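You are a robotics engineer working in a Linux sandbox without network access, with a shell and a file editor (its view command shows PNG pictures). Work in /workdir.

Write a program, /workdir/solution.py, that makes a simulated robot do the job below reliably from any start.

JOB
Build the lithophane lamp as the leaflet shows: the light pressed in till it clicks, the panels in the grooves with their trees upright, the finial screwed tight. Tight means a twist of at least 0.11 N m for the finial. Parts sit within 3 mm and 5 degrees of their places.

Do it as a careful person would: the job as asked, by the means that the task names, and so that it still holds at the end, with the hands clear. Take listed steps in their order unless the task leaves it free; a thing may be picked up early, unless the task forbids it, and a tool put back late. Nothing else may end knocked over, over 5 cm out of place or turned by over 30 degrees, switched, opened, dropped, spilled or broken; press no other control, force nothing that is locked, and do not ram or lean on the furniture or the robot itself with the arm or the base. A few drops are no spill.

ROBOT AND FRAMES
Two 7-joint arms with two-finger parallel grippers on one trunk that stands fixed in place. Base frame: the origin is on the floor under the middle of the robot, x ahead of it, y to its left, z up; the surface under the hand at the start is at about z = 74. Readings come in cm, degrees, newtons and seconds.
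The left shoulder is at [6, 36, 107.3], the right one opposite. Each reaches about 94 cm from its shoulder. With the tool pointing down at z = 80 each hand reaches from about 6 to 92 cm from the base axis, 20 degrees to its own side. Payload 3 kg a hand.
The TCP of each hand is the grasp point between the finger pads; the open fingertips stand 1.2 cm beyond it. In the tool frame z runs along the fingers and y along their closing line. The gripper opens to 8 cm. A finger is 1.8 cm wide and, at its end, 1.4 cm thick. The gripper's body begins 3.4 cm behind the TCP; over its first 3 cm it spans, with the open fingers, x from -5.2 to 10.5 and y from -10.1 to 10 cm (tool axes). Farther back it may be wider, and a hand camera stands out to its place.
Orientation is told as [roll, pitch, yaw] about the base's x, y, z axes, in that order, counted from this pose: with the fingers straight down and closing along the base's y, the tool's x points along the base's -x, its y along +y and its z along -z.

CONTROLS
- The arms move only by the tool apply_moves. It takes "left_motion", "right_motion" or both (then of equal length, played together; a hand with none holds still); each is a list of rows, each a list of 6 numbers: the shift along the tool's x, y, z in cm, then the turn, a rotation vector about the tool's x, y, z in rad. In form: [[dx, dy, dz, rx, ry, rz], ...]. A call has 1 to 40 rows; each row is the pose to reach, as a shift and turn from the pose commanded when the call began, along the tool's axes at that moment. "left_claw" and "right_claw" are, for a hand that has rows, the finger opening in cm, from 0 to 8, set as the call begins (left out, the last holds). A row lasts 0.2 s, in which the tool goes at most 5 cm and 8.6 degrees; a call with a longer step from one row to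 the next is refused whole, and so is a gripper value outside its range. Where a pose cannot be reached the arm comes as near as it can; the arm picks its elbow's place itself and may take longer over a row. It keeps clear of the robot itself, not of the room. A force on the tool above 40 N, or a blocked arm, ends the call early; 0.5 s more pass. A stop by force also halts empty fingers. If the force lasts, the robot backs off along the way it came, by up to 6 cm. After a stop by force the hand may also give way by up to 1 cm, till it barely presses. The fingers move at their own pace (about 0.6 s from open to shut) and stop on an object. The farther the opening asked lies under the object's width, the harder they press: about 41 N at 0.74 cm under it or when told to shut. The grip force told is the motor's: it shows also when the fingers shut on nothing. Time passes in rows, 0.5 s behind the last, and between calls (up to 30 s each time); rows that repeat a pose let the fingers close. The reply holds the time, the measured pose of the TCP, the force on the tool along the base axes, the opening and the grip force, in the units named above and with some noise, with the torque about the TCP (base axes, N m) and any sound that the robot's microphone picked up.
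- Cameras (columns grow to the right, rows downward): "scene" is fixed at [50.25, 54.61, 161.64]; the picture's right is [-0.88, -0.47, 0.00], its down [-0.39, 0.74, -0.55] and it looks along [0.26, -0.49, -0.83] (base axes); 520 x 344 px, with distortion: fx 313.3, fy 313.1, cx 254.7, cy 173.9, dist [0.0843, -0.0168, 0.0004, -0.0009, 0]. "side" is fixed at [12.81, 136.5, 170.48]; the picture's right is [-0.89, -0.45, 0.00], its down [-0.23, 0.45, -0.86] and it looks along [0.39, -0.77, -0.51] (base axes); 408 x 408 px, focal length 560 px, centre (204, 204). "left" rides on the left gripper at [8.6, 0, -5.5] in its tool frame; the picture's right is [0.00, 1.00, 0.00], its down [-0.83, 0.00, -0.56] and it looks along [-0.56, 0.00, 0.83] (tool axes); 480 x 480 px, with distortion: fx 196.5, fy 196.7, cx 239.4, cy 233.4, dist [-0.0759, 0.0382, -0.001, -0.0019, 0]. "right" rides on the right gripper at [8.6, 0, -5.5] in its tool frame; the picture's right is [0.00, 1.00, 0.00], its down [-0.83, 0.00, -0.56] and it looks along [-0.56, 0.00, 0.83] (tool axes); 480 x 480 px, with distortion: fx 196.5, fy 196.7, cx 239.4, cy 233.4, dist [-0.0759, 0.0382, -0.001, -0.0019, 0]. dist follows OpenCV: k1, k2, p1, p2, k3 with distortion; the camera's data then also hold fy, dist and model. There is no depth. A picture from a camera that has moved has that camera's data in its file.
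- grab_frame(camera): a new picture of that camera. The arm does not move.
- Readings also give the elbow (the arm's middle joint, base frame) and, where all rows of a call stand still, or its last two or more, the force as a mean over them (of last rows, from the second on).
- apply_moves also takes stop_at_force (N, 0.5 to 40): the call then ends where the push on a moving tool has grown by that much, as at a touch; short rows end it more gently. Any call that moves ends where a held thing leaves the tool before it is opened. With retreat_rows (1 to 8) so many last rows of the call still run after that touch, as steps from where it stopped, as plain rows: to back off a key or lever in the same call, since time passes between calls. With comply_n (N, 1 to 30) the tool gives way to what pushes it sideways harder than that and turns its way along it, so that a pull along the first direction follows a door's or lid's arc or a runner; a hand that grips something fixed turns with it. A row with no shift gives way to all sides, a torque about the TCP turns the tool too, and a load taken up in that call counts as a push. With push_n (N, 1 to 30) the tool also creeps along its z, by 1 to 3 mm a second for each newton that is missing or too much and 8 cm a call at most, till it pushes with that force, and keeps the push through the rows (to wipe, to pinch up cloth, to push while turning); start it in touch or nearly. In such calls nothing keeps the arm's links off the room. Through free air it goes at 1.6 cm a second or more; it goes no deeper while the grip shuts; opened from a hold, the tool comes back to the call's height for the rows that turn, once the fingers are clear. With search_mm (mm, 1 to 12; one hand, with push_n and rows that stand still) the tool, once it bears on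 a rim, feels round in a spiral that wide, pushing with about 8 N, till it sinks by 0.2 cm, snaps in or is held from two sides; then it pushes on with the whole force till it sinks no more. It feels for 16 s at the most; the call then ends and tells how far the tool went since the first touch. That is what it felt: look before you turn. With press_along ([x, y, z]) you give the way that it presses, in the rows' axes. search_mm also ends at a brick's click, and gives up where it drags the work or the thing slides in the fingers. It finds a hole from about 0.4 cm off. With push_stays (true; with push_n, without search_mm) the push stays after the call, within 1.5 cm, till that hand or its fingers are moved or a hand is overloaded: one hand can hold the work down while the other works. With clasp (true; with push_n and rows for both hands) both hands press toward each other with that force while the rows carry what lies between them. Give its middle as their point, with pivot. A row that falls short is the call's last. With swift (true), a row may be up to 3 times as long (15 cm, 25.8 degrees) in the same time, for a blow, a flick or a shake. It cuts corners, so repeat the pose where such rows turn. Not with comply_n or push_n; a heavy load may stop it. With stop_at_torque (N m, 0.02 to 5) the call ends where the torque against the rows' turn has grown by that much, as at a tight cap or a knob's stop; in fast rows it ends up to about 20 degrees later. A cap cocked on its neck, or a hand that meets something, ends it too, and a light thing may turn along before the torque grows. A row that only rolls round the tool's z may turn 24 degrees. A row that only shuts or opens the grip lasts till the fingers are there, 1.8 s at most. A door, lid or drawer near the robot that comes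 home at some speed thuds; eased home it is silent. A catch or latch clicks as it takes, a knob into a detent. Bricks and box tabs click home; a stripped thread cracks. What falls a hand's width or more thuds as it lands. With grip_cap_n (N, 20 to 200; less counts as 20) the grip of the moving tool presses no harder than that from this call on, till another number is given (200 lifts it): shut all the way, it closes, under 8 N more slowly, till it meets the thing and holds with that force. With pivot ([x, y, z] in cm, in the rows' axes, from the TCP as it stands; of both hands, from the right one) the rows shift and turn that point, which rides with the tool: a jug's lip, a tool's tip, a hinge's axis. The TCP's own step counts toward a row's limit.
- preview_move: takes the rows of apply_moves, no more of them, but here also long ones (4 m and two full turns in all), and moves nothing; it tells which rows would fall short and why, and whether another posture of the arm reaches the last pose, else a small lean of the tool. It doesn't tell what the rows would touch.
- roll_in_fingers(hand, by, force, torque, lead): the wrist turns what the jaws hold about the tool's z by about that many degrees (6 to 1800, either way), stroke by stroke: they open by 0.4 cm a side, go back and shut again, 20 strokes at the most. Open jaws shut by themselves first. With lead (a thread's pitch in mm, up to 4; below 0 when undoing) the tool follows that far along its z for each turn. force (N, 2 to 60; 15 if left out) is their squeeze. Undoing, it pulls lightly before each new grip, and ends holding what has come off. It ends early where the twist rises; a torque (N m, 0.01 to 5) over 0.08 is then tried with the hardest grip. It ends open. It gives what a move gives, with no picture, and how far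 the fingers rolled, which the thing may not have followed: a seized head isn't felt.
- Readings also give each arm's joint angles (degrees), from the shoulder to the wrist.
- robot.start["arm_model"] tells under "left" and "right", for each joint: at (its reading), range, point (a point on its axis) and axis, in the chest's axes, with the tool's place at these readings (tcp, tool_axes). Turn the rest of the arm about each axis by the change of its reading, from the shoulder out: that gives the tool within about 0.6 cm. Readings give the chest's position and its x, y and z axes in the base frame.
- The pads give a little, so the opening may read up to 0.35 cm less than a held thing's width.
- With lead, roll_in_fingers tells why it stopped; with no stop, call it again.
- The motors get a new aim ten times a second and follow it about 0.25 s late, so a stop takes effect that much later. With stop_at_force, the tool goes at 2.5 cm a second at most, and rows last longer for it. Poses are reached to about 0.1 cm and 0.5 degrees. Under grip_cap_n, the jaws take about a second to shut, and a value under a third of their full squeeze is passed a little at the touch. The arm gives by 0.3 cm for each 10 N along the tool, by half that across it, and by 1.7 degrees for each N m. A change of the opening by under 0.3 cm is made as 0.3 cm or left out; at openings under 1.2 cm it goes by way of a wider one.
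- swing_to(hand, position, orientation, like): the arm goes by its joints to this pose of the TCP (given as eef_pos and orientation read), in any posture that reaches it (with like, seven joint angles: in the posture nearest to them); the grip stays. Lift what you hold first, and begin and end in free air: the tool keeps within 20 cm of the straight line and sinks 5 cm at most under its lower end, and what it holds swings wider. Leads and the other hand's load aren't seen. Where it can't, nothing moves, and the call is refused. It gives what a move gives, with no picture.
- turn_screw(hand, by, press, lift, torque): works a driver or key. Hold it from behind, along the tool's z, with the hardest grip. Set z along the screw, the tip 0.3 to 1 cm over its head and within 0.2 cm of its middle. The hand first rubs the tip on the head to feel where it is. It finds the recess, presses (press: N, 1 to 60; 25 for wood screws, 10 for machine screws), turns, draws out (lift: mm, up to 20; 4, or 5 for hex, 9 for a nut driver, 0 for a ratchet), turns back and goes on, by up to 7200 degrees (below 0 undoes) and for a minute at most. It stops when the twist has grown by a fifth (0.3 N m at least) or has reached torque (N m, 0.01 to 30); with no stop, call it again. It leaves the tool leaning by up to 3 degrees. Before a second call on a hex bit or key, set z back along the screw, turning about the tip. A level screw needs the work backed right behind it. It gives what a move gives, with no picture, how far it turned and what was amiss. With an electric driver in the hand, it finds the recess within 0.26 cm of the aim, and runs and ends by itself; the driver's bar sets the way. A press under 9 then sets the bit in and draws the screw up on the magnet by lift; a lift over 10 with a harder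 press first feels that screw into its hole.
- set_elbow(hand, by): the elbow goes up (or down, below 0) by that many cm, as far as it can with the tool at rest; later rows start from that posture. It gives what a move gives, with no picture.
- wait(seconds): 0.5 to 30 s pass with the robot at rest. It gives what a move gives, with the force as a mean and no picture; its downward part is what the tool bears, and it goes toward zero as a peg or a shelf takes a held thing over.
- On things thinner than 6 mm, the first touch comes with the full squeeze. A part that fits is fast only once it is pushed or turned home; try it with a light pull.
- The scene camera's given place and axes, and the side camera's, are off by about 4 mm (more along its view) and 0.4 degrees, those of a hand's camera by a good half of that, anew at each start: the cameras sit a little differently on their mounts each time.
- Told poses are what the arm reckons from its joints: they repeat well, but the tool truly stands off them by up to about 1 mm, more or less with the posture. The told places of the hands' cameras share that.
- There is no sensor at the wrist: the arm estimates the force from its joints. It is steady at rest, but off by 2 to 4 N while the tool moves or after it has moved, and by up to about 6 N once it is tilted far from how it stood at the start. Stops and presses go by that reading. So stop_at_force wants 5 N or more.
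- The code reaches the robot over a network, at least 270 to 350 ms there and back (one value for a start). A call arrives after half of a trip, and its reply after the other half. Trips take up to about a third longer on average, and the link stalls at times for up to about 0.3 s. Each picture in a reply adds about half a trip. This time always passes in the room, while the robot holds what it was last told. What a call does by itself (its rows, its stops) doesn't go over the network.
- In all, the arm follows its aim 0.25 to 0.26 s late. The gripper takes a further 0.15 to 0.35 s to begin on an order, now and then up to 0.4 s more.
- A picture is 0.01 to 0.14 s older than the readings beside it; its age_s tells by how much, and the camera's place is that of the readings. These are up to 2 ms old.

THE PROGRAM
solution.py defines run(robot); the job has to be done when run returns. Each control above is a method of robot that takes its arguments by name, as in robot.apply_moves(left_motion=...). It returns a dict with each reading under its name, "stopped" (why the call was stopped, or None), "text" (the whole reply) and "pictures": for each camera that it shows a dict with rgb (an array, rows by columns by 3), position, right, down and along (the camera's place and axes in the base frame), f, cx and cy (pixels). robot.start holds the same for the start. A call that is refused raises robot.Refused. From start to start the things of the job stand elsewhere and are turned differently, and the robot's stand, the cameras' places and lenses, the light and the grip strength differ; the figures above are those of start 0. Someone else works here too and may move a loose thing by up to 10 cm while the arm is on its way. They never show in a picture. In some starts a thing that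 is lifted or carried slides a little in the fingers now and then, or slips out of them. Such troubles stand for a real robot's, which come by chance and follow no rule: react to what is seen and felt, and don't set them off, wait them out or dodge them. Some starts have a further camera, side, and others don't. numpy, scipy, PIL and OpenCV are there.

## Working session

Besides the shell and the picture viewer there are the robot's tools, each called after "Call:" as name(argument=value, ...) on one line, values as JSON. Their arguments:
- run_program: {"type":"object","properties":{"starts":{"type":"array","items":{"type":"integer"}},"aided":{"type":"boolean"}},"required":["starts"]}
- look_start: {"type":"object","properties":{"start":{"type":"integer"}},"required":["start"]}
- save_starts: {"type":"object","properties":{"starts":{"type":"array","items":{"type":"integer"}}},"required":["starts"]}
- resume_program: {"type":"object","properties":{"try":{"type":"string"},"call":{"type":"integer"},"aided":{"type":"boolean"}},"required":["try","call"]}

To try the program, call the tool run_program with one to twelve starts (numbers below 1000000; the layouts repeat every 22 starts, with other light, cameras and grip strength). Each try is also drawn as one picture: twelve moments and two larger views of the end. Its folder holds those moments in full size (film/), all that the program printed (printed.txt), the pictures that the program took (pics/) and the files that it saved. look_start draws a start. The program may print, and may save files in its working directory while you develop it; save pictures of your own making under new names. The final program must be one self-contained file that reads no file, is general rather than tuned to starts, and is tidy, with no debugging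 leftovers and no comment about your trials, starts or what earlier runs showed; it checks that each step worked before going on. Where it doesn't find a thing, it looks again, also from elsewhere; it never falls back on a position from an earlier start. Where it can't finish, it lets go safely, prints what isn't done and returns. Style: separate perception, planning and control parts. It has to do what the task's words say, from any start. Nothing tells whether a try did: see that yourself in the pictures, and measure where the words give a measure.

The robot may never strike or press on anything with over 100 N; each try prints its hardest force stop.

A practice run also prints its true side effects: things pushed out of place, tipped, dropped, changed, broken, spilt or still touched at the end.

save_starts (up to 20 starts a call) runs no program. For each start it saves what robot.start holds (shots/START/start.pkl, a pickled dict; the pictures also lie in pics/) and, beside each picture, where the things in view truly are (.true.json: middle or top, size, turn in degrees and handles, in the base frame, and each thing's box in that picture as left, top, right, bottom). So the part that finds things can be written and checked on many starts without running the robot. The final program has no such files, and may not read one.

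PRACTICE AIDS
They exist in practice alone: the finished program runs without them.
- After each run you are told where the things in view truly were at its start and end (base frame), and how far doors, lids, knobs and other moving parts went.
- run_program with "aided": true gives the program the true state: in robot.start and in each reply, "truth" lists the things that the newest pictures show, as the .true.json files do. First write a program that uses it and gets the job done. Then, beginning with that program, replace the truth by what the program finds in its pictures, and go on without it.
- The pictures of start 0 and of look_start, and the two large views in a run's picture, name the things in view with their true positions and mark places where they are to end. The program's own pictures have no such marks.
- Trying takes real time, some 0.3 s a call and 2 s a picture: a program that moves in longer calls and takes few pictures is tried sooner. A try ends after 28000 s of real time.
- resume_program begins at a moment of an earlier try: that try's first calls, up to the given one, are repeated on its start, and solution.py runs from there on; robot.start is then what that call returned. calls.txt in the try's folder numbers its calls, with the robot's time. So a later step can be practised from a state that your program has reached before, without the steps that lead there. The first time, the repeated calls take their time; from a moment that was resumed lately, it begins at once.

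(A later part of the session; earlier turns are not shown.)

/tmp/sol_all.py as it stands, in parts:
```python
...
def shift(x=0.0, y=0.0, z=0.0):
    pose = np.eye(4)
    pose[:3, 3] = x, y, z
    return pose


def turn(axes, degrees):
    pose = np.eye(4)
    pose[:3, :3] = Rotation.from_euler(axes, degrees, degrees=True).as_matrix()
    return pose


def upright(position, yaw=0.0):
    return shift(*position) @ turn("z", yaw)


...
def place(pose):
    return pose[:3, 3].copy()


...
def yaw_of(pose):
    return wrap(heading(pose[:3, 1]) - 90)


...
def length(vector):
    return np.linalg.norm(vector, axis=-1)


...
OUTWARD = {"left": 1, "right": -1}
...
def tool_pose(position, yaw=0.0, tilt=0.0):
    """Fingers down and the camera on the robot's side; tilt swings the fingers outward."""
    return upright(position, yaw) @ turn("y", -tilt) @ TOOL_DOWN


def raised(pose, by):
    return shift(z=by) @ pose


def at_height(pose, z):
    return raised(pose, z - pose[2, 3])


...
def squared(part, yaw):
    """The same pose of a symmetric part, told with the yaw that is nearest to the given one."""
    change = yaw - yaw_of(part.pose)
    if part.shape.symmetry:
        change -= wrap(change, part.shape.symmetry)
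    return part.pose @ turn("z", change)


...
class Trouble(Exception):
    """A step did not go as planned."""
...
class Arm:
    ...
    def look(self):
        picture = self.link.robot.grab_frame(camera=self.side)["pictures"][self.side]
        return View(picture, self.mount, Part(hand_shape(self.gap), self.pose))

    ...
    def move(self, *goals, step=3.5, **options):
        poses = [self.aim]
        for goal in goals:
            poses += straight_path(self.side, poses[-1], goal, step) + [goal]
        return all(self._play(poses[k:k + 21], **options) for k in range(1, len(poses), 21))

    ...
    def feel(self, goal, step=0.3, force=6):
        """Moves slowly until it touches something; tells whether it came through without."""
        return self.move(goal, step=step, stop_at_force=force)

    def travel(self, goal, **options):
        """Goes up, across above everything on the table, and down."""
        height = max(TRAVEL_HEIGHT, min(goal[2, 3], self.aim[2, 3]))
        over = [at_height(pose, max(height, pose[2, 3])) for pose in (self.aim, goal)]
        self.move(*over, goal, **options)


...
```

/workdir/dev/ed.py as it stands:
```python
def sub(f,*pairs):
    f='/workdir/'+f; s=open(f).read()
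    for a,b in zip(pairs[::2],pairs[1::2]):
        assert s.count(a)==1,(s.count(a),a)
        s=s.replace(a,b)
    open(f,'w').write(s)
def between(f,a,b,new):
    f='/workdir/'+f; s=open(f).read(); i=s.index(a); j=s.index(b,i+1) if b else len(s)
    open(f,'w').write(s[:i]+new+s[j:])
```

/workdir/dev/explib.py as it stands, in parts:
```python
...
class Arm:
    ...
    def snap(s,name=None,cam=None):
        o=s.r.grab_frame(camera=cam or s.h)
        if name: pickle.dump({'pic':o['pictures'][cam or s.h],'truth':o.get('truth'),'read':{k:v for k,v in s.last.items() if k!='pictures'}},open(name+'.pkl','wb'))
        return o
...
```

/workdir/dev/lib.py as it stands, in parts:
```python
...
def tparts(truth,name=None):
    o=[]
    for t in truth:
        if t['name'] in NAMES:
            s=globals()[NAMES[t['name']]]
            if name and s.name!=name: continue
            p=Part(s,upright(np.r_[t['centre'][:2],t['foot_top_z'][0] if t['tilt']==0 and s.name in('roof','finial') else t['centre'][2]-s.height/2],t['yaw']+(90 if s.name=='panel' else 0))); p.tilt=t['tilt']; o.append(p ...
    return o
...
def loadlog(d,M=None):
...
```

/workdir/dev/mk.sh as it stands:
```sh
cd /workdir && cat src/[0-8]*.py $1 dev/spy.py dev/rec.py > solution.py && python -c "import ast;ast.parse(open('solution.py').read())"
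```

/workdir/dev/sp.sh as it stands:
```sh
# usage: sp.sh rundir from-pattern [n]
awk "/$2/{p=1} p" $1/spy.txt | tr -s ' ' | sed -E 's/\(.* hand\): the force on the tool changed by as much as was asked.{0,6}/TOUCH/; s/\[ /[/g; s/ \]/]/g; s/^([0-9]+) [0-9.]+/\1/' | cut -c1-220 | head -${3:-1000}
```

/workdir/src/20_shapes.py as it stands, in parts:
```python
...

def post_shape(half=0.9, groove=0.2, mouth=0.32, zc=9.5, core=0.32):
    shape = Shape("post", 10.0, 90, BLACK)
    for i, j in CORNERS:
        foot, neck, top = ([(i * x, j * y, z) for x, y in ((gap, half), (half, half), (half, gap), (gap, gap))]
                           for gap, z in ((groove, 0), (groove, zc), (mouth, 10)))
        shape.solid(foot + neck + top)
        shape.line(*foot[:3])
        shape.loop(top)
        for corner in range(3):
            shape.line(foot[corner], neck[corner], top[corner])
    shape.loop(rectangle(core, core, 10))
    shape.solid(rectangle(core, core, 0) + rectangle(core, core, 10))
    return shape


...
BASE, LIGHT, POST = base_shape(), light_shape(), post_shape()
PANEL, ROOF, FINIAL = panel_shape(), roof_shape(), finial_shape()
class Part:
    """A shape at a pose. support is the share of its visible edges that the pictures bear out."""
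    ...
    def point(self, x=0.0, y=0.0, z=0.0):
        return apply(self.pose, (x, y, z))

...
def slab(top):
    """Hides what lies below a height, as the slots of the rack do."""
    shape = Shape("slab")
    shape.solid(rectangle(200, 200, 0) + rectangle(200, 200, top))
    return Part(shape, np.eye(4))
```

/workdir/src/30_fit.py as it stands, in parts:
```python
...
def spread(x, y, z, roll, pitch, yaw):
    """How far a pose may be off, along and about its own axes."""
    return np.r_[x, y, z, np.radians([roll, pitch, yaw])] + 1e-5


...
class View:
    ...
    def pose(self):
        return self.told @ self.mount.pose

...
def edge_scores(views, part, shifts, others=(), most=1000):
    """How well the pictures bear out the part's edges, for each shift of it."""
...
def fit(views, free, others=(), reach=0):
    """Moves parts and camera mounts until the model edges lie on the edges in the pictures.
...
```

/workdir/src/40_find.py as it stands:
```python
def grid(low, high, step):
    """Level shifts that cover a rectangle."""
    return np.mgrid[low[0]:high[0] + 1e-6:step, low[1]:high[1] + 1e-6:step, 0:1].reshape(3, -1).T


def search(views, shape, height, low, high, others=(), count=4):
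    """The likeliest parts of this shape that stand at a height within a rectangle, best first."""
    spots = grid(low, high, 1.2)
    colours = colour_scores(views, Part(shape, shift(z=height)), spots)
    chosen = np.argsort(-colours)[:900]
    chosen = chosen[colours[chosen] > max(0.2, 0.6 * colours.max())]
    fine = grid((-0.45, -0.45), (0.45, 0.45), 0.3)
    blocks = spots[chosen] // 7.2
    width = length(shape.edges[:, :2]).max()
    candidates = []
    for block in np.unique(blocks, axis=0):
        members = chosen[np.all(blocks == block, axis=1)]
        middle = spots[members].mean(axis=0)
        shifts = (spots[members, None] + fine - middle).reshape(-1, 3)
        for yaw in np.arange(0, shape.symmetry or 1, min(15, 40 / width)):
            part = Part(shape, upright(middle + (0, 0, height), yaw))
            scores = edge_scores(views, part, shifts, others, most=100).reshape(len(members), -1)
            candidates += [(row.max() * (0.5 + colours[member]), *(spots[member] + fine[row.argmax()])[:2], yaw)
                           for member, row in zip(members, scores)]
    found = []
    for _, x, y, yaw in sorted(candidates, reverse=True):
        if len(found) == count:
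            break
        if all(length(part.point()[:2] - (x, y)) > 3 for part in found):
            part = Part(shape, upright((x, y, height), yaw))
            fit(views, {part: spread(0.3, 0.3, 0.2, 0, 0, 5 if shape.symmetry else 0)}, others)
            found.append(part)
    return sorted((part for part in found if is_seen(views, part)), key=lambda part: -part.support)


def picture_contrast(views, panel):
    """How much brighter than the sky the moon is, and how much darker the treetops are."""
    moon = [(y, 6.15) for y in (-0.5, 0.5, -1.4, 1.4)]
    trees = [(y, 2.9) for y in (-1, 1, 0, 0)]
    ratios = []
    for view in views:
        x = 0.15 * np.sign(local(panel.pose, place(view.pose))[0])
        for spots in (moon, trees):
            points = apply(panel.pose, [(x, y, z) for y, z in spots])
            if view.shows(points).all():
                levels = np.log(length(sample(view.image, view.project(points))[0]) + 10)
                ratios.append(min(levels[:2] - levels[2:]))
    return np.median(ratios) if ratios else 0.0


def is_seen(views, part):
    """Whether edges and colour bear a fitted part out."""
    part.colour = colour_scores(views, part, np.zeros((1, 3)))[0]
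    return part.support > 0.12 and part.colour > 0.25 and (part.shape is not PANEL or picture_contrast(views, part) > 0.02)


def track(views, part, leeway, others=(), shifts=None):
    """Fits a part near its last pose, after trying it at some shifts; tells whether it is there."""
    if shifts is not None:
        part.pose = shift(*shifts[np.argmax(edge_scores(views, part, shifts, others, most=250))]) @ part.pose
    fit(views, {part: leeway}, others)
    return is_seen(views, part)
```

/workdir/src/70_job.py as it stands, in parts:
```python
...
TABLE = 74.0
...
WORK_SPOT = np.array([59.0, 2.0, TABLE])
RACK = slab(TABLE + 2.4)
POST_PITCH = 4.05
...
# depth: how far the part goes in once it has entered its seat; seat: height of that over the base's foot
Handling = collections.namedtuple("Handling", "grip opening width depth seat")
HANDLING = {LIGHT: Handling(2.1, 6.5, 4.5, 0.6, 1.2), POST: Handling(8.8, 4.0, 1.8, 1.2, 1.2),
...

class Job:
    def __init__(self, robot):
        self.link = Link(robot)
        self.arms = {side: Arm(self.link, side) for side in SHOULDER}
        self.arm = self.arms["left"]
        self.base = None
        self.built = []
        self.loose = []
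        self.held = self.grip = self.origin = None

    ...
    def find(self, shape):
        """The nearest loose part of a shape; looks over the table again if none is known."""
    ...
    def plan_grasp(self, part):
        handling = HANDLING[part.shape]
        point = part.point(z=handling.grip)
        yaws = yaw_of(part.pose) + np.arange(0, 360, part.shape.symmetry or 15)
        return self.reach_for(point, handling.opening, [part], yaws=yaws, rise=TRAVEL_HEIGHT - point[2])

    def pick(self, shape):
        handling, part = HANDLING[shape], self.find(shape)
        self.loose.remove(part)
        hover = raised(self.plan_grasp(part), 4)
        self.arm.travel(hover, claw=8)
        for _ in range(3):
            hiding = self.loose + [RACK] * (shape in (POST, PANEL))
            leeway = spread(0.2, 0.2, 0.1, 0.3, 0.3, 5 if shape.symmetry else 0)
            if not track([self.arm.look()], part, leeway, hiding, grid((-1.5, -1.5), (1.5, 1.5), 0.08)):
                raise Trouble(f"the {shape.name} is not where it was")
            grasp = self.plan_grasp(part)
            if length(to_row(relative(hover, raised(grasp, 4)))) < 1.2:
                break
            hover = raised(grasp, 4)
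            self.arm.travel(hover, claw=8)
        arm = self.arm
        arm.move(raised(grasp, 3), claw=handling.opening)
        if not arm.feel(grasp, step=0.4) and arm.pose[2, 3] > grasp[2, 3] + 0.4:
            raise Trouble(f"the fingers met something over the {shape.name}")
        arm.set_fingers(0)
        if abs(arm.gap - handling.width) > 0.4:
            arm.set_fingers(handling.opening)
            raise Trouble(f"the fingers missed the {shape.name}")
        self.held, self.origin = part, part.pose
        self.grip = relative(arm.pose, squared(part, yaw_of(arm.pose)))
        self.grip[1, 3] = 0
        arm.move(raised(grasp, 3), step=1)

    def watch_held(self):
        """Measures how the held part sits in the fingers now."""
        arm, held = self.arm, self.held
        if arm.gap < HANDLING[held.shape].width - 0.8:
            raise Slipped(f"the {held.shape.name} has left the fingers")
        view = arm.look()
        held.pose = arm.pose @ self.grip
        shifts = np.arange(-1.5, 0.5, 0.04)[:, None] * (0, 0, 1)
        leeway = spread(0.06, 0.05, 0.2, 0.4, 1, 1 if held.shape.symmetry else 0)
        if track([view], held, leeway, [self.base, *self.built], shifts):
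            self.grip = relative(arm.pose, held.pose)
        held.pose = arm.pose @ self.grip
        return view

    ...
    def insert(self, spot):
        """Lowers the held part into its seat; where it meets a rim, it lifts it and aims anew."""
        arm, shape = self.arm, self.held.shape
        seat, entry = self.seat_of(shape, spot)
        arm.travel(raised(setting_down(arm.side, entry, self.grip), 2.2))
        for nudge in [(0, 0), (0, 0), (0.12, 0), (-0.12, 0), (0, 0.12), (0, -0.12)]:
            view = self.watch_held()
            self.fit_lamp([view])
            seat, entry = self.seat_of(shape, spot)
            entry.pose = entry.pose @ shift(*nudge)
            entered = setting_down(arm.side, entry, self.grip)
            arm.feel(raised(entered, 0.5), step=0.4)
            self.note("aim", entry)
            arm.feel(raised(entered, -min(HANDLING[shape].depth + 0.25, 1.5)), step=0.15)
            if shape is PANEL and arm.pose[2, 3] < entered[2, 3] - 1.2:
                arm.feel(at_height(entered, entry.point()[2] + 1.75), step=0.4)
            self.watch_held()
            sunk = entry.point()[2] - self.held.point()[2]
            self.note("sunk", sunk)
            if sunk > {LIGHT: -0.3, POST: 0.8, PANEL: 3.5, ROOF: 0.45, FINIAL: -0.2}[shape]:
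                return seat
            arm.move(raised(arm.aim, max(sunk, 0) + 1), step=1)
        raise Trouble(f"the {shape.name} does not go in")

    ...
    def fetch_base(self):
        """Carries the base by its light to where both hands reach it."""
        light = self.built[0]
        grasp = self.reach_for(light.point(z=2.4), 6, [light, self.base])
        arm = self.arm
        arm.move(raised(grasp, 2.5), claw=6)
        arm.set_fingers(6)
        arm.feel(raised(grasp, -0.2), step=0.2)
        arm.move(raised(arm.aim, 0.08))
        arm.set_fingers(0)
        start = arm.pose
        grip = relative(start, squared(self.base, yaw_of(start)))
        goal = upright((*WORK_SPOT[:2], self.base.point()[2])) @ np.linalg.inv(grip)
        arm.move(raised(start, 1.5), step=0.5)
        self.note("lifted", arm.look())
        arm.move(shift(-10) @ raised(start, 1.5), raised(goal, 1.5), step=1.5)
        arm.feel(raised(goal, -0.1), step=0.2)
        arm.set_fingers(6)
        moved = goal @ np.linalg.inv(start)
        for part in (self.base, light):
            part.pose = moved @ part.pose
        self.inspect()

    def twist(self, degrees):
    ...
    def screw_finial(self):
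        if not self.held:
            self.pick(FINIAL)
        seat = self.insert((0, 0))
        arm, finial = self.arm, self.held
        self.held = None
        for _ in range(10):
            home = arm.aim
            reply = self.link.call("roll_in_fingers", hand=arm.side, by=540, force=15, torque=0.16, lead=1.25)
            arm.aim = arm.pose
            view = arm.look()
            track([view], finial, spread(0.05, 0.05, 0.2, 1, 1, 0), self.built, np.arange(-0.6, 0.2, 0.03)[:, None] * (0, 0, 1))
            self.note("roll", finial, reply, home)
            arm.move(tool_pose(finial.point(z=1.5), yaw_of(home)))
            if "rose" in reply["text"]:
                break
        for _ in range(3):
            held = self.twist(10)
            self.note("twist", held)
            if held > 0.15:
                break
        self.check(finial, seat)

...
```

```bash
cd /workdir && python - <<'EOF'
import sys; sys.path.insert(0,'/workdir/dev')
from ed import *
sub('src/20_shapes.py','mouth=0.32, zc=9.5, core=0.32','mouth=0.3, zc=9.5, core=0.3')
between('src/40_find.py','    found = []','def picture_contrast','''    found, tried = [], []
    for _, x, y, yaw in sorted(candidates, reverse=True):
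        if len(found) < count and all(length(spot - (x, y)) > 2.2 for spot in tried):
            part = Part(shape, upright((x, y, height), yaw))
            found.append(part if relocate(views, part, 1.0, 0.2, others) else None)
            tried += [np.array([x, y]), part.point()[:2]]
    return [part for part in found if part]


''')
between('src/40_find.py','def track(',None,'''def snap(views, part, shifts, yaws=(0,), others=()):
    """Moves a part by that shift and yaw at which its edges are borne out best."""
    trials = [Part(part.shape, part.pose @ turn("z", yaw)) for yaw in yaws]
    scores = np.array([edge_scores(views, trial, shifts, others, most=200) for trial in trials])
    trial, best = np.unravel_index(scores.argmax(), scores.shape)
    part.pose = shift(*shifts[best]) @ trials[trial].pose


def relocate(views, part, radius, height_spread, others=()):
    """Fits a standing part within a radius of its last place; tells whether it is there."""
    yaws = range(-42, 43, 7) if part.shape is POST else range(-6, 7, 3) if part.shape.symmetry else [0]
    snap(views, part, grid((-radius, -radius), (radius, radius), 0.1), yaws, others)
    fit(views, {part: spread(0.2, 0.2, height_spread, 0.2, 0.2, 5 if part.shape.symmetry else 0)}, others)
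    return is_seen(views, part)


''')
sub('src/70_job.py','RACK = slab(TABLE + 2.4)','RACK = slab(TABLE + 2.4)')
between('src/70_job.py','    def pick(','        arm = self.arm\n        arm.move(raised(grasp, 3)','''    def pick(self, shape):
        handling, part = HANDLING[shape], self.find(shape)
        self.loose.remove(part)
        hover = raised(self.plan_grasp(part), 4)
        aside = tool_pose(place(hover) + (0, 0, 3), yaw_of(hover) - 40 * OUTWARD[self.arm.side], 12) @ shift(3)
        self.arm.travel(aside, claw=8)
        views = [self.arm.look()]
        self.arm.move(hover)
        views.append(self.arm.look())
        hiding = self.loose + [RACK] * (shape in (POST, PANEL))
        if not (relocate(views, part, 1.5, 0.3, hiding) and relocate(views[1:], Part(shape, part.pose), 0.1, 0.1, hiding)):
            raise Trouble(f"the {shape.name} is not where it was")
        grasp = self.plan_grasp(part)
''')
sub('src/70_job.py','''        shifts = np.arange(-1.5, 0.5, 0.04)[:, None] * (0, 0, 1)
        leeway = spread(0.06, 0.05, 0.2, 0.4, 1, 1 if held.shape.symmetry else 0)
        if track([view], held, leeway, [self.base, *self.built], shifts):
''','''        lamp = [self.base, *self.built]
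        snap([view], held, np.arange(-1.5, 0.5, 0.04)[:, None] * (0, 0, 1), others=lamp)
        fit([view], {held: spread(0.06, 0.05, 0.2, 0.4, 0.5, 1 if held.shape.symmetry else 0)}, lamp)
        if is_seen([view], held):
''','''            arm.feel(raised(entered, -min(HANDLING[shape].depth + 0.25, 1.5)), step=0.15)
            if shape is PANEL and arm.pose[2, 3] < entered[2, 3] - 1.2:
                arm.feel(at_height(entered, entry.point()[2] + 1.75), step=0.4)
''','''            rim = self.base.point(z=HANDLING[shape].rim)[2] + 1.35 + 0.9 * abs(entered[2, 0])
            drop = min(HANDLING[shape].depth - 0.08, entered[2, 3] - rim)
            if arm.feel(raised(entered, -min(drop, 1.5)), step=0.15) and drop > 1.5:
                arm.feel(raised(entered, -drop), step=0.4)
''','''            track([view], finial, spread(0.05, 0.05, 0.2, 1, 1, 0), self.built, np.arange(-0.6, 0.2, 0.03)[:, None] * (0, 0, 1))
''','''            snap([view], finial, np.arange(-0.6, 0.2, 0.03)[:, None] * (0, 0, 1))
            fit([view], {finial: spread(0.05, 0.05, 0.2, 1, 1, 0)}, self.built)
''','''            part.pose = moved @ part.pose
''','''            part.pose = moved @ part.pose
        self.base.pose = squared(self.base, 0)
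''')
between('src/70_job.py','Handling = ','class Job','''Handling = collections.namedtuple("Handling", "grip opening width depth seat rim")
HANDLING = {LIGHT: Handling(2.1, 6.5, 4.5, 0.6, 1.2, 2.4), POST: Handling(8.8, 4.0, 1.8, 1.2, 1.2, 2.4),
            PANEL: Handling(7.5, 8.0, 7.1, 8.8, 2.4, 11.2), ROOF: Handling(3.8, 5.0, 2.6, 0.7, 10.5, 11.2),
            FINIAL: Handling(1.5, 4.5, 2.45, 0.9, 14.3, 14.3)}


''')
EOF
cat > /tmp/t7.py <<'EOF'
import sys; sys.path.insert(0,'/workdir/dev')
from lib import *
import time
for d in sys.argv[1:]:
    V,M,log=loadlog(d); T=tparts(log[0][2]['truth'])
    for sh,vs,z,n in ((BASE,[3,4,5],74,3),(ROOF,[3,4,5],74.6,3),(LIGHT,[3,4,5],74.6,3),(FINIAL,[3,4,5],74.6,3),(POST,[0,1,2],74.6,7),(PANEL,[0,1,2],74.6,7)):
        t=time.time(); F=search([V[k] for k in vs],sh,z,(45,-52 if n>3 else -4),(93,12 if n>3 else 60),[RACK] if n>3 else [],n)
        print(sh.name,'%.1fs'%(time.time()-t),' | '.join('%.2f c%.2f e%.1f'%(p.support,p.colour,min(length(p.point()-q.point()) for q in T if q.shape is sh)) for p in F))
EOF
python /tmp/t7.py runs/016_start13; sh dev/mk.sh
```

```text
base 4.6s 0.26 c0.77 e0.5
roof 2.2s 0.26 c0.61 e0.7 | 0.14 c0.79 e29.6
light 0.4s 0.20 c0.70 e0.6 | 0.14 c0.61 e15.5
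finial 0.1s 0.19 c0.87 e0.5
post 3.2s 0.20 c0.60 e0.2 | 0.20 c0.66 e0.2 | 0.21 c0.57 e0.2 | 0.16 c0.60 e0.2
panel 5.0s 0.30 c0.68 e0.3 | 0.18 c0.79 e0.3 | 0.22 c0.59 e0.3 | 0.18 c0.73 e0.2
```

Call:
run_program(starts=[13], aided=true)

```text
start 13: the program ran to its end; ended at 1079 s after 475 calls; force stops 0; side effects: none; picture: runs/017_start13/film.png
truly, at the start (base frame, cm): lamp base middle [78.1, 12.1, 75.2], turned -99.0 degrees; grooved post middle [76.1, -18.5, 79.6], turned -95.0 degrees; picture panel middle [74.5, -7.9, 78.6], turned -95.0 degrees; grooved post middle [84.5, -19.2, 79.6], turned -95.0 degrees; picture panel middle [78.9, -8.2, 78.6], turned -95.0 degrees; grooved post middle [75.5, -26.5, 79.6], turned -95.0 degrees; picture panel middle [83.3, -8.6, 78.6], turned -95.0 degrees; grooved post middle [83.8, -27.2, 79.6], turned -95.0 degrees; picture panel middle [87.7, -8.9, 78.6], turned -95.0 degrees; lamp roof middle [80.4, 41.6, 76.9], turned -94.0 degrees; puck light middle [83.9, 26.3, 75.6], turned -94.0 degrees; finial middle [74.9, 26.9, 76.1], turned -94.0 degrees; lamp roof board middle [80.0, 35.6, 74.3], turned -94.0 degrees; lamp panel board middle [80.4, -16.9, 75.2], turned -95.0 degrees
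truly, at the end (base frame, cm): lamp base middle [60.0, 2.2, 75.2], turned -97.0 degrees; grooved post middle [63.5, -2.3, 80.2], turned -98.0 degrees; picture panel middle [56.0, 2.7, 80.4], turned -97.0 degrees; grooved post middle [56.5, 6.6, 80.2], turned -98.0 degrees; picture panel middle [64.0, 1.6, 80.4], turned -98.0 degrees; grooved post middle [64.5, 5.6, 80.2], turned -98.0 degrees; picture panel middle [60.5, 6.1, 80.4], turned -7.0 degrees; grooved post middle [55.5, -1.3, 80.2], turned -98.0 degrees; picture panel middle [59.4, -1.8, 80.4], turned -8.0 degrees; lamp roof middle [60.0, 2.2, 86.8], turned -98.0 degrees; puck light middle [60.0, 2.2, 76.2], turned -110.0 degrees; finial middle [60.0, 2.2, 89.9], turned -141.0 degrees; lamp roof board middle [80.0, 35.6, 74.3], turned -94.0 degrees; orange t-shirt middle [81.1, -47.2, 77.6], its own corners (two of the hem, then the upper outer ends) [[81.6, -55.1, 74.5], [80.7, -47.9, 74.5], [90.9, -42.2, 74.5], [73.4, -52.6, 74.5]], the middle of its top edge [83.4, -38.8, 74.9], 21% lying open; laundry bin middle [82.0, -47.5, 78.2], turned 0.0 degrees; lamp panel board middle [80.4, -16.9, 75.2], turned -94.0 degrees
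put in the post at (1, 1): the post does not go in
put in the post at (1, 1): the post does not go in
put in the panel at (1, 0): no hand can get there
screw the finial tight: the base is not where it was
screw the finial tight: no finial is to be seen
screw the finial tight: no finial is to be seen
not done: screw the finial tight
```

```bash
cd /workdir; sh dev/sp.sh runs/017_start13 "pick post" 20; echo ...; sh dev/sp.sh runs/017_start13 "pick roof" 48 | grep -v -E "^[0-9]+ (post|panel|light)" | sed -E "s/'fingers rolled[^]]*'strokes/'strokes/" 
```

```text
85 pick post
89 post [75.47 -26.53 79.6] s0.31 c0.58 err [-0.03 -0.03 0.] yaw 0.4 lean 0.1/0
89 post [75.46 -26.55 79.61] s0.33 c0.00 err [-0.04 -0.05 0.01] yaw -0.9 lean 0.1/0
93 insert (1, 1)
94 watch_held
95 post [63.22 5.93 83.76] s0.34 c0.49 err [0.02 -0.07 0.06] yaw 0.8 lean 0.3/0
95 base [59.15 1.89 75.14] s0.37 c0.76 err [0.05 -0.11 -0.06] yaw -0.4 lean 0.1/0
96 ## aim post [63.23 5.9 81.34] s0.00 c0.00 err [0.03 -0. -0.36] yaw 0.6 lean 0.1/0
97 watch_held
98 post [63.22 5.9 80.62] s0.33 c0.57 err [0.02 -0. 0.42] yaw 0.5 lean 0.4/0
98 ## sunk 0.726
99 watch_held
100 post [63.14 5.87 82.53] s0.34 c0.51 err [-0.06 -0.03 0.63] yaw 0.4 lean 0.4/0
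100 base [59.18 1.9 75.17] s0.37 c0.76 err [-0.02 -0.1 -0.03] yaw 0.6 lean 0.1/0
101 ## aim post [63.25 5.91 81.38] s0.00 c0.00 err [0.05 0.01 0.08] yaw 0.6 lean 0.1/1
102 ! [63.26, 5.91, 84.07] [0.0, -0.1, 1.6] 10 TOUCH
102 watch_held
103 post [63.21 5.91 81.24] s0.34 c0.57 err [-0.09 0.01 1.04] yaw 0.4 lean 0.3/1
103 ## sunk 0.133
104 watch_held
...
327 pick roof
332 roof [80.27 41.7 76.98] s0.32 c0.60 err [-0.13 0.1 0.08] yaw 0.6 lean 0.0/0
332 roof [80.18 41.71 77.08] s0.34 c0.00 err [-0.22 0.11 0.18] yaw 0.3 lean 0.2/0
336 insert (0, 0)
338 watch_held
339 roof [60.03 2.26 89.88] s0.34 c0.53 err [-0.07 0.06 0.08] yaw 0.5 lean 0.4/0
339 base [59.89 2.4 75.16] s0.16 c0.76 err [-0.11 0.2 -0.04] yaw 1.0 lean 0.2/0
340 ## aim roof [59.87 2.39 87.51] s0.00 c0.00 err [-0.13 0.09 -0.39] yaw -0.0 lean 0.2/1
341 watch_held
342 roof [59.85 2.42 87.02] s0.35 c0.46 err [-0.15 0.12 0.12] yaw 0.1 lean 0.4/1
342 ## sunk 0.494
343 inspect
349 base [59.89 2.24 75.18] s0.13 c0.76 err [-0.11 0.04 -0.02] yaw 0.5 lean 0.2/0
349 roof [59.89 2.39 86.9] s0.31 c0.49 err [-0.11 0.09 0.1] yaw -0.2 lean 0.3/0
349 ## check roof [59.89 2.39 86.9] s0.31 c0.49 err [-0.11 0.09 0.1] yaw -0.2 lean 0.3/0 0.185
349 pick finial
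353 finial [74.87 27.03 76.16] s0.32 c0.86 err [-0.03 0.13 0.06] yaw 0.0 lean 0.0/0
353 finial [74.84 27.04 76.22] s0.33 c0.00 err [-0.06 0.14 0.12] yaw 0.0 lean 0.0/0
357 insert (0, 0)
358 watch_held
359 finial [59.9 2.43 92.91] s0.23 c0.76 err [0. 0.13 0.11] yaw 0.0 lean 0.2/0
359 base [59.89 2.36 75.18] s0.21 c0.76 err [-0.11 0.16 -0.02] yaw 0.9 lean 0.1/0
360 ## aim finial [59.88 2.5 90.73] s0.00 c0.00 err [-0.02 0.1 -0.47] yaw 0.0 lean 0.1/0
361 ! [59.91, 2.34, 90.59] [-0.7, 0.3, 0.9] 7 TOUCHc 
361 watch_held
362 finial [59.89 2.42 90.67] s0.22 c0.52 err [-0.01 0.02 0.07] yaw 0.0 lean 0.4/0
362 ## sunk 0.059
364 finial [59.86 2.34 90.47] s0.23 c0.55 err [-0.14 0.14 0.07] yaw 0.0 lean 0.4/0
364 ## roll finial [59.86 2.34 90.47] s0.23 c0.55 err [-0.14 0.14 0.07] yaw 0.0 lean 0.4/0 ['strokes: 4'] [-0. 0.04 0.08 0.01 0. 3.14]
368 finial [59.88 2.31 90.3] s0.22 c0.55 err [-0.12 0.11 0.1] yaw 0.0 lean 0.6/0
368 ## roll finial [59.88 2.31 90.3] s0.22 c0.55 err [-0.12 0.11 0.1] yaw 0.0 lean 0.6/0 ['strokes: 4'] [0.09 -0.12 0.08 0.01 0.01 -3.13]
372 finial [59.9 2.27 90.1] s0.24 c0.55 err [-0.1 0.07 0.] yaw 0.0 lean 0.7/0
372 ## roll finial [59.9 2.27 90.1] s0.24 c0.55 err [-0.1 0.07 0.] yaw 0.0 lean 0.7/0 ['strokes: 4'] [0.1 -0.2 0.09 -0. 0.01 3.14]
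376 finial [59.94 2.29 89.94] s0.23 c0.55 err [-0.06 0.09 0.04] yaw 0.0 lean 0.9/0
376 ## roll finial [59.94 2.29 89.94] s0.23 c0.55 err [-0.06 0.09 0.04] yaw 0.0 lean 0.9/0 ['strokes: 4'] [-0.04 -0.06 0.07 -0.01 -0. -3.14]
379 ! [59.94, 2.25, 89.84] [-1.7, 2.0, 0.4] e wrist rose to the torque asked for 
380 finial [59.95 2.31 89.98] s0.26 c0.55 err [-0.05 0.11 0.08] yaw 0.0 lean 0.5/0
380 ## roll finial [59.95 2.31 89.98] s0.26 c0.55 err [-0.05 0.11 0.08] yaw 0.0 lean 0.5/0 ['strokes: 2', 'stopped: the twist at the wrist rose to the torque asked for'] [-0.01 -0.01 0.04 0. 0. 0.
386 ## twist 0.19
```

```bash
cd /workdir && sh dev/sp.sh runs/017_start13 "pick panel" 50; grep -B12 "no hand" runs/017_start13/spy.txt | grep -c .; head -40 runs/017_start13/spy.txt | grep panel | tr -s ' ' | cut -c1-100
```

```text
237 pick panel
237 ## trouble put in the panel at (1, 0) no hand can get there
237 pick panel
241 panel [78.88 -8.26 78.63] s0.30 c0.60 err [-0.02 -0.06 0.03] yaw 0.5 lean 0.1/0
241 panel [78.89 -8.26 78.63] s0.32 c0.00 err [-0.01 -0.06 0.03] yaw 0.4 lean 0.1/0
245 insert (1, 0)
246 watch_held
247 panel [63.99 1.76 91.39] s0.38 c0.61 err [-0.01 -0.04 0.09] yaw 0.3 lean 0.3/0
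247 base [59.91 2.13 75.18] s0.32 c0.76 err [-0.09 -0.07 -0.02] yaw 0.3 lean 0.2/0
248 ## aim panel [63.9 1.83 89.19] s0.00 c0.00 err [0. -0.07 -0.51] yaw 0.3 lean 0.2/0
250 watch_held
251 panel [63.84 1.88 83.17] s0.29 c0.71 err [-0.06 -0.02 0.17] yaw 0.3 lean 0.6/0
251 ## sunk 6.027
252 inspect
258 base [60.02 2.16 75.18] s0.23 c0.76 err [0.02 -0.04 -0.02] yaw 0.5 lean 0.2/0
258 light [60. 2.16 76.21] s0.26 c0.61 err [-0. -0.04 0.01] yaw 0.0 lean 0.8/0
258 post [64.22 5.91 80.22] s0.25 c0.47 err [0.02 0.01 0.02] yaw 0.7 lean 0.3/0
258 post [63.76 -2.15 80.22] s0.25 c0.62 err [0.06 -0.05 0.02] yaw 0.4 lean 0.1/0
258 post [55.72 -1.61 80.24] s0.29 c0.54 err [-0.08 -0.01 0.04] yaw -0.8 lean 0.1/0
258 post [56.25 6.45 80.25] s0.26 c0.55 err [-0.05 -0.05 0.05] yaw 0.1 lean 0.0/0
258 panel [63.95 1.84 80.44] s0.22 c0.61 err [0.05 -0.06 0.04] yaw 0.7 lean 0.4/0
258 ## check panel [63.95 1.84 80.44] s0.22 c0.61 err [0.05 -0.06 0.04] yaw 0.7 lean 0.4/0 0.127
258 pick panel
262 panel [83.27 -8.6 78.6] s0.30 c0.75 err [-0.03 0. -0.] yaw -0.3 lean 0.0/0
262 panel [83.23 -8.59 78.62] s0.31 c0.00 err [-0.07 0.01 0.02] yaw -0.3 lean 0.0/0
266 insert (0, 1)
267 watch_held
268 panel [60.26 5.97 91.46] s0.42 c0.59 err [0.06 -0.13 0.06] yaw 0.2 lean 0.4/0
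268 base [60.05 2.08 75.19] s0.32 c0.76 err [0.05 -0.12 -0.01] yaw 0.5 lean 0.2/0
269 ## aim panel [60.26 6.1 89.19] s0.00 c0.00 err [0.06 -0.1 -0.41] yaw -0.5 lean 0.2/0
271 watch_held
272 panel [60.25 6.07 83.28] s0.32 c0.70 err [0.05 -0.13 0.08] yaw -0.4 lean 0.2/0
272 ## sunk 5.906
273 inspect
279 base [60.03 2.16 75.2] s0.20 c0.76 err [0.03 -0.04 0.] yaw 0.4 lean 0.2/0
279 light [60. 2.15 76.22] s0.24 c0.61 err [0. -0.05 0.02] yaw 0.0 lean 0.6/0
279 post [64.26 5.94 80.23] s0.25 c0.47 err [0.06 0.04 0.03] yaw -0.3 lean 0.1/0
279 post [63.76 -2.15 80.23] s0.26 c0.62 err [0.06 -0.05 0.03] yaw 0.4 lean 0.1/0
279 post [55.74 -1.62 80.24] s0.29 c0.54 err [-0.06 -0.02 0.04] yaw -0.5 lean 0.1/0
279 post [56.26 6.44 80.24] s0.28 c0.55 err [-0.04 -0.06 0.04] yaw 0.2 lean 0.2/0
279 panel [63.94 1.83 80.45] s0.22 c0.53 err [0.04 -0.07 0.05] yaw 0.7 lean 0.4/0
279 panel [60.23 6.19 80.45] s0.20 c0.65 err [0.03 -0.01 0.05] yaw -0.6 lean 0.3/0
279 ## check panel [60.23 6.19 80.45] s0.20 c0.65 err [0.03 -0.01 0.05] yaw -0.6 lean 0.3/0 0.056
279 pick panel
283 panel [87.63 -8.96 78.59] s0.32 c0.78 err [-0.07 -0.06 -0.01] yaw -0.3 lean 0.2/0
283 panel [87.56 -8.95 78.61] s0.36 c0.00 err [-0.14 -0.05 0.01] yaw -0.4 lean 0.1/0
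287 insert (0, -1)
288 watch_held
289 panel [59.79 -1.92 91.44] s0.44 c0.40 err [-0.01 -0.12 0.04] yaw 0.6 lean 0.1/0
289 base [60.05 2.14 75.15] s0.19 c0.76 err [0.05 -0.06 -0.05] yaw 0.3 lean 0.2/0
13
7 11.9 panel [74.33 -7.83 78.34] s0.30 c0.00 err [-0.17 0.07 -0.26] yaw 0.5 lean 0.0/0
7 11.9 panel [83.08 -8.52 78.54] s0.18 c0.00 err [-0.22 0.08 -0.06] yaw 0.1 lean 0.0/0
7 11.9 panel [87.39 -8.87 78.49] s0.18 c0.00 err [-0.31 0.03 -0.11] yaw -0.2 lean 0.0/0
7 11.9 panel [78.7 -8.17 78.37] s0.22 c0.00 err [-0.2 0.03 -0.23] yaw 0.5 lean 0.0/0
7 11.9 panel [ 84.48 -26.29 78.51] s0.13 c0.00 err [ -3.22 -17.39 -0.09] yaw -17.5 lean 0.1/0
7 11.9 panel [ 84.71 -14.07 78.4 ] s0.12 c0.00 err [ 1.41 -5.47 -0.2 ] yaw 38.4 lean 0.0/0
7 11.9 panel [ 81.51 -21.63 78.54] s0.10 c0.00 err [ -1.79 -13.03 -0.06] yaw 26.2 lean 0.0/0
14 42.5 panel [78.54 -4.29 78.65] s0.08 c0.00 err [-0.36 3.91 0.05] yaw 39.4 lean 0.0/0
```

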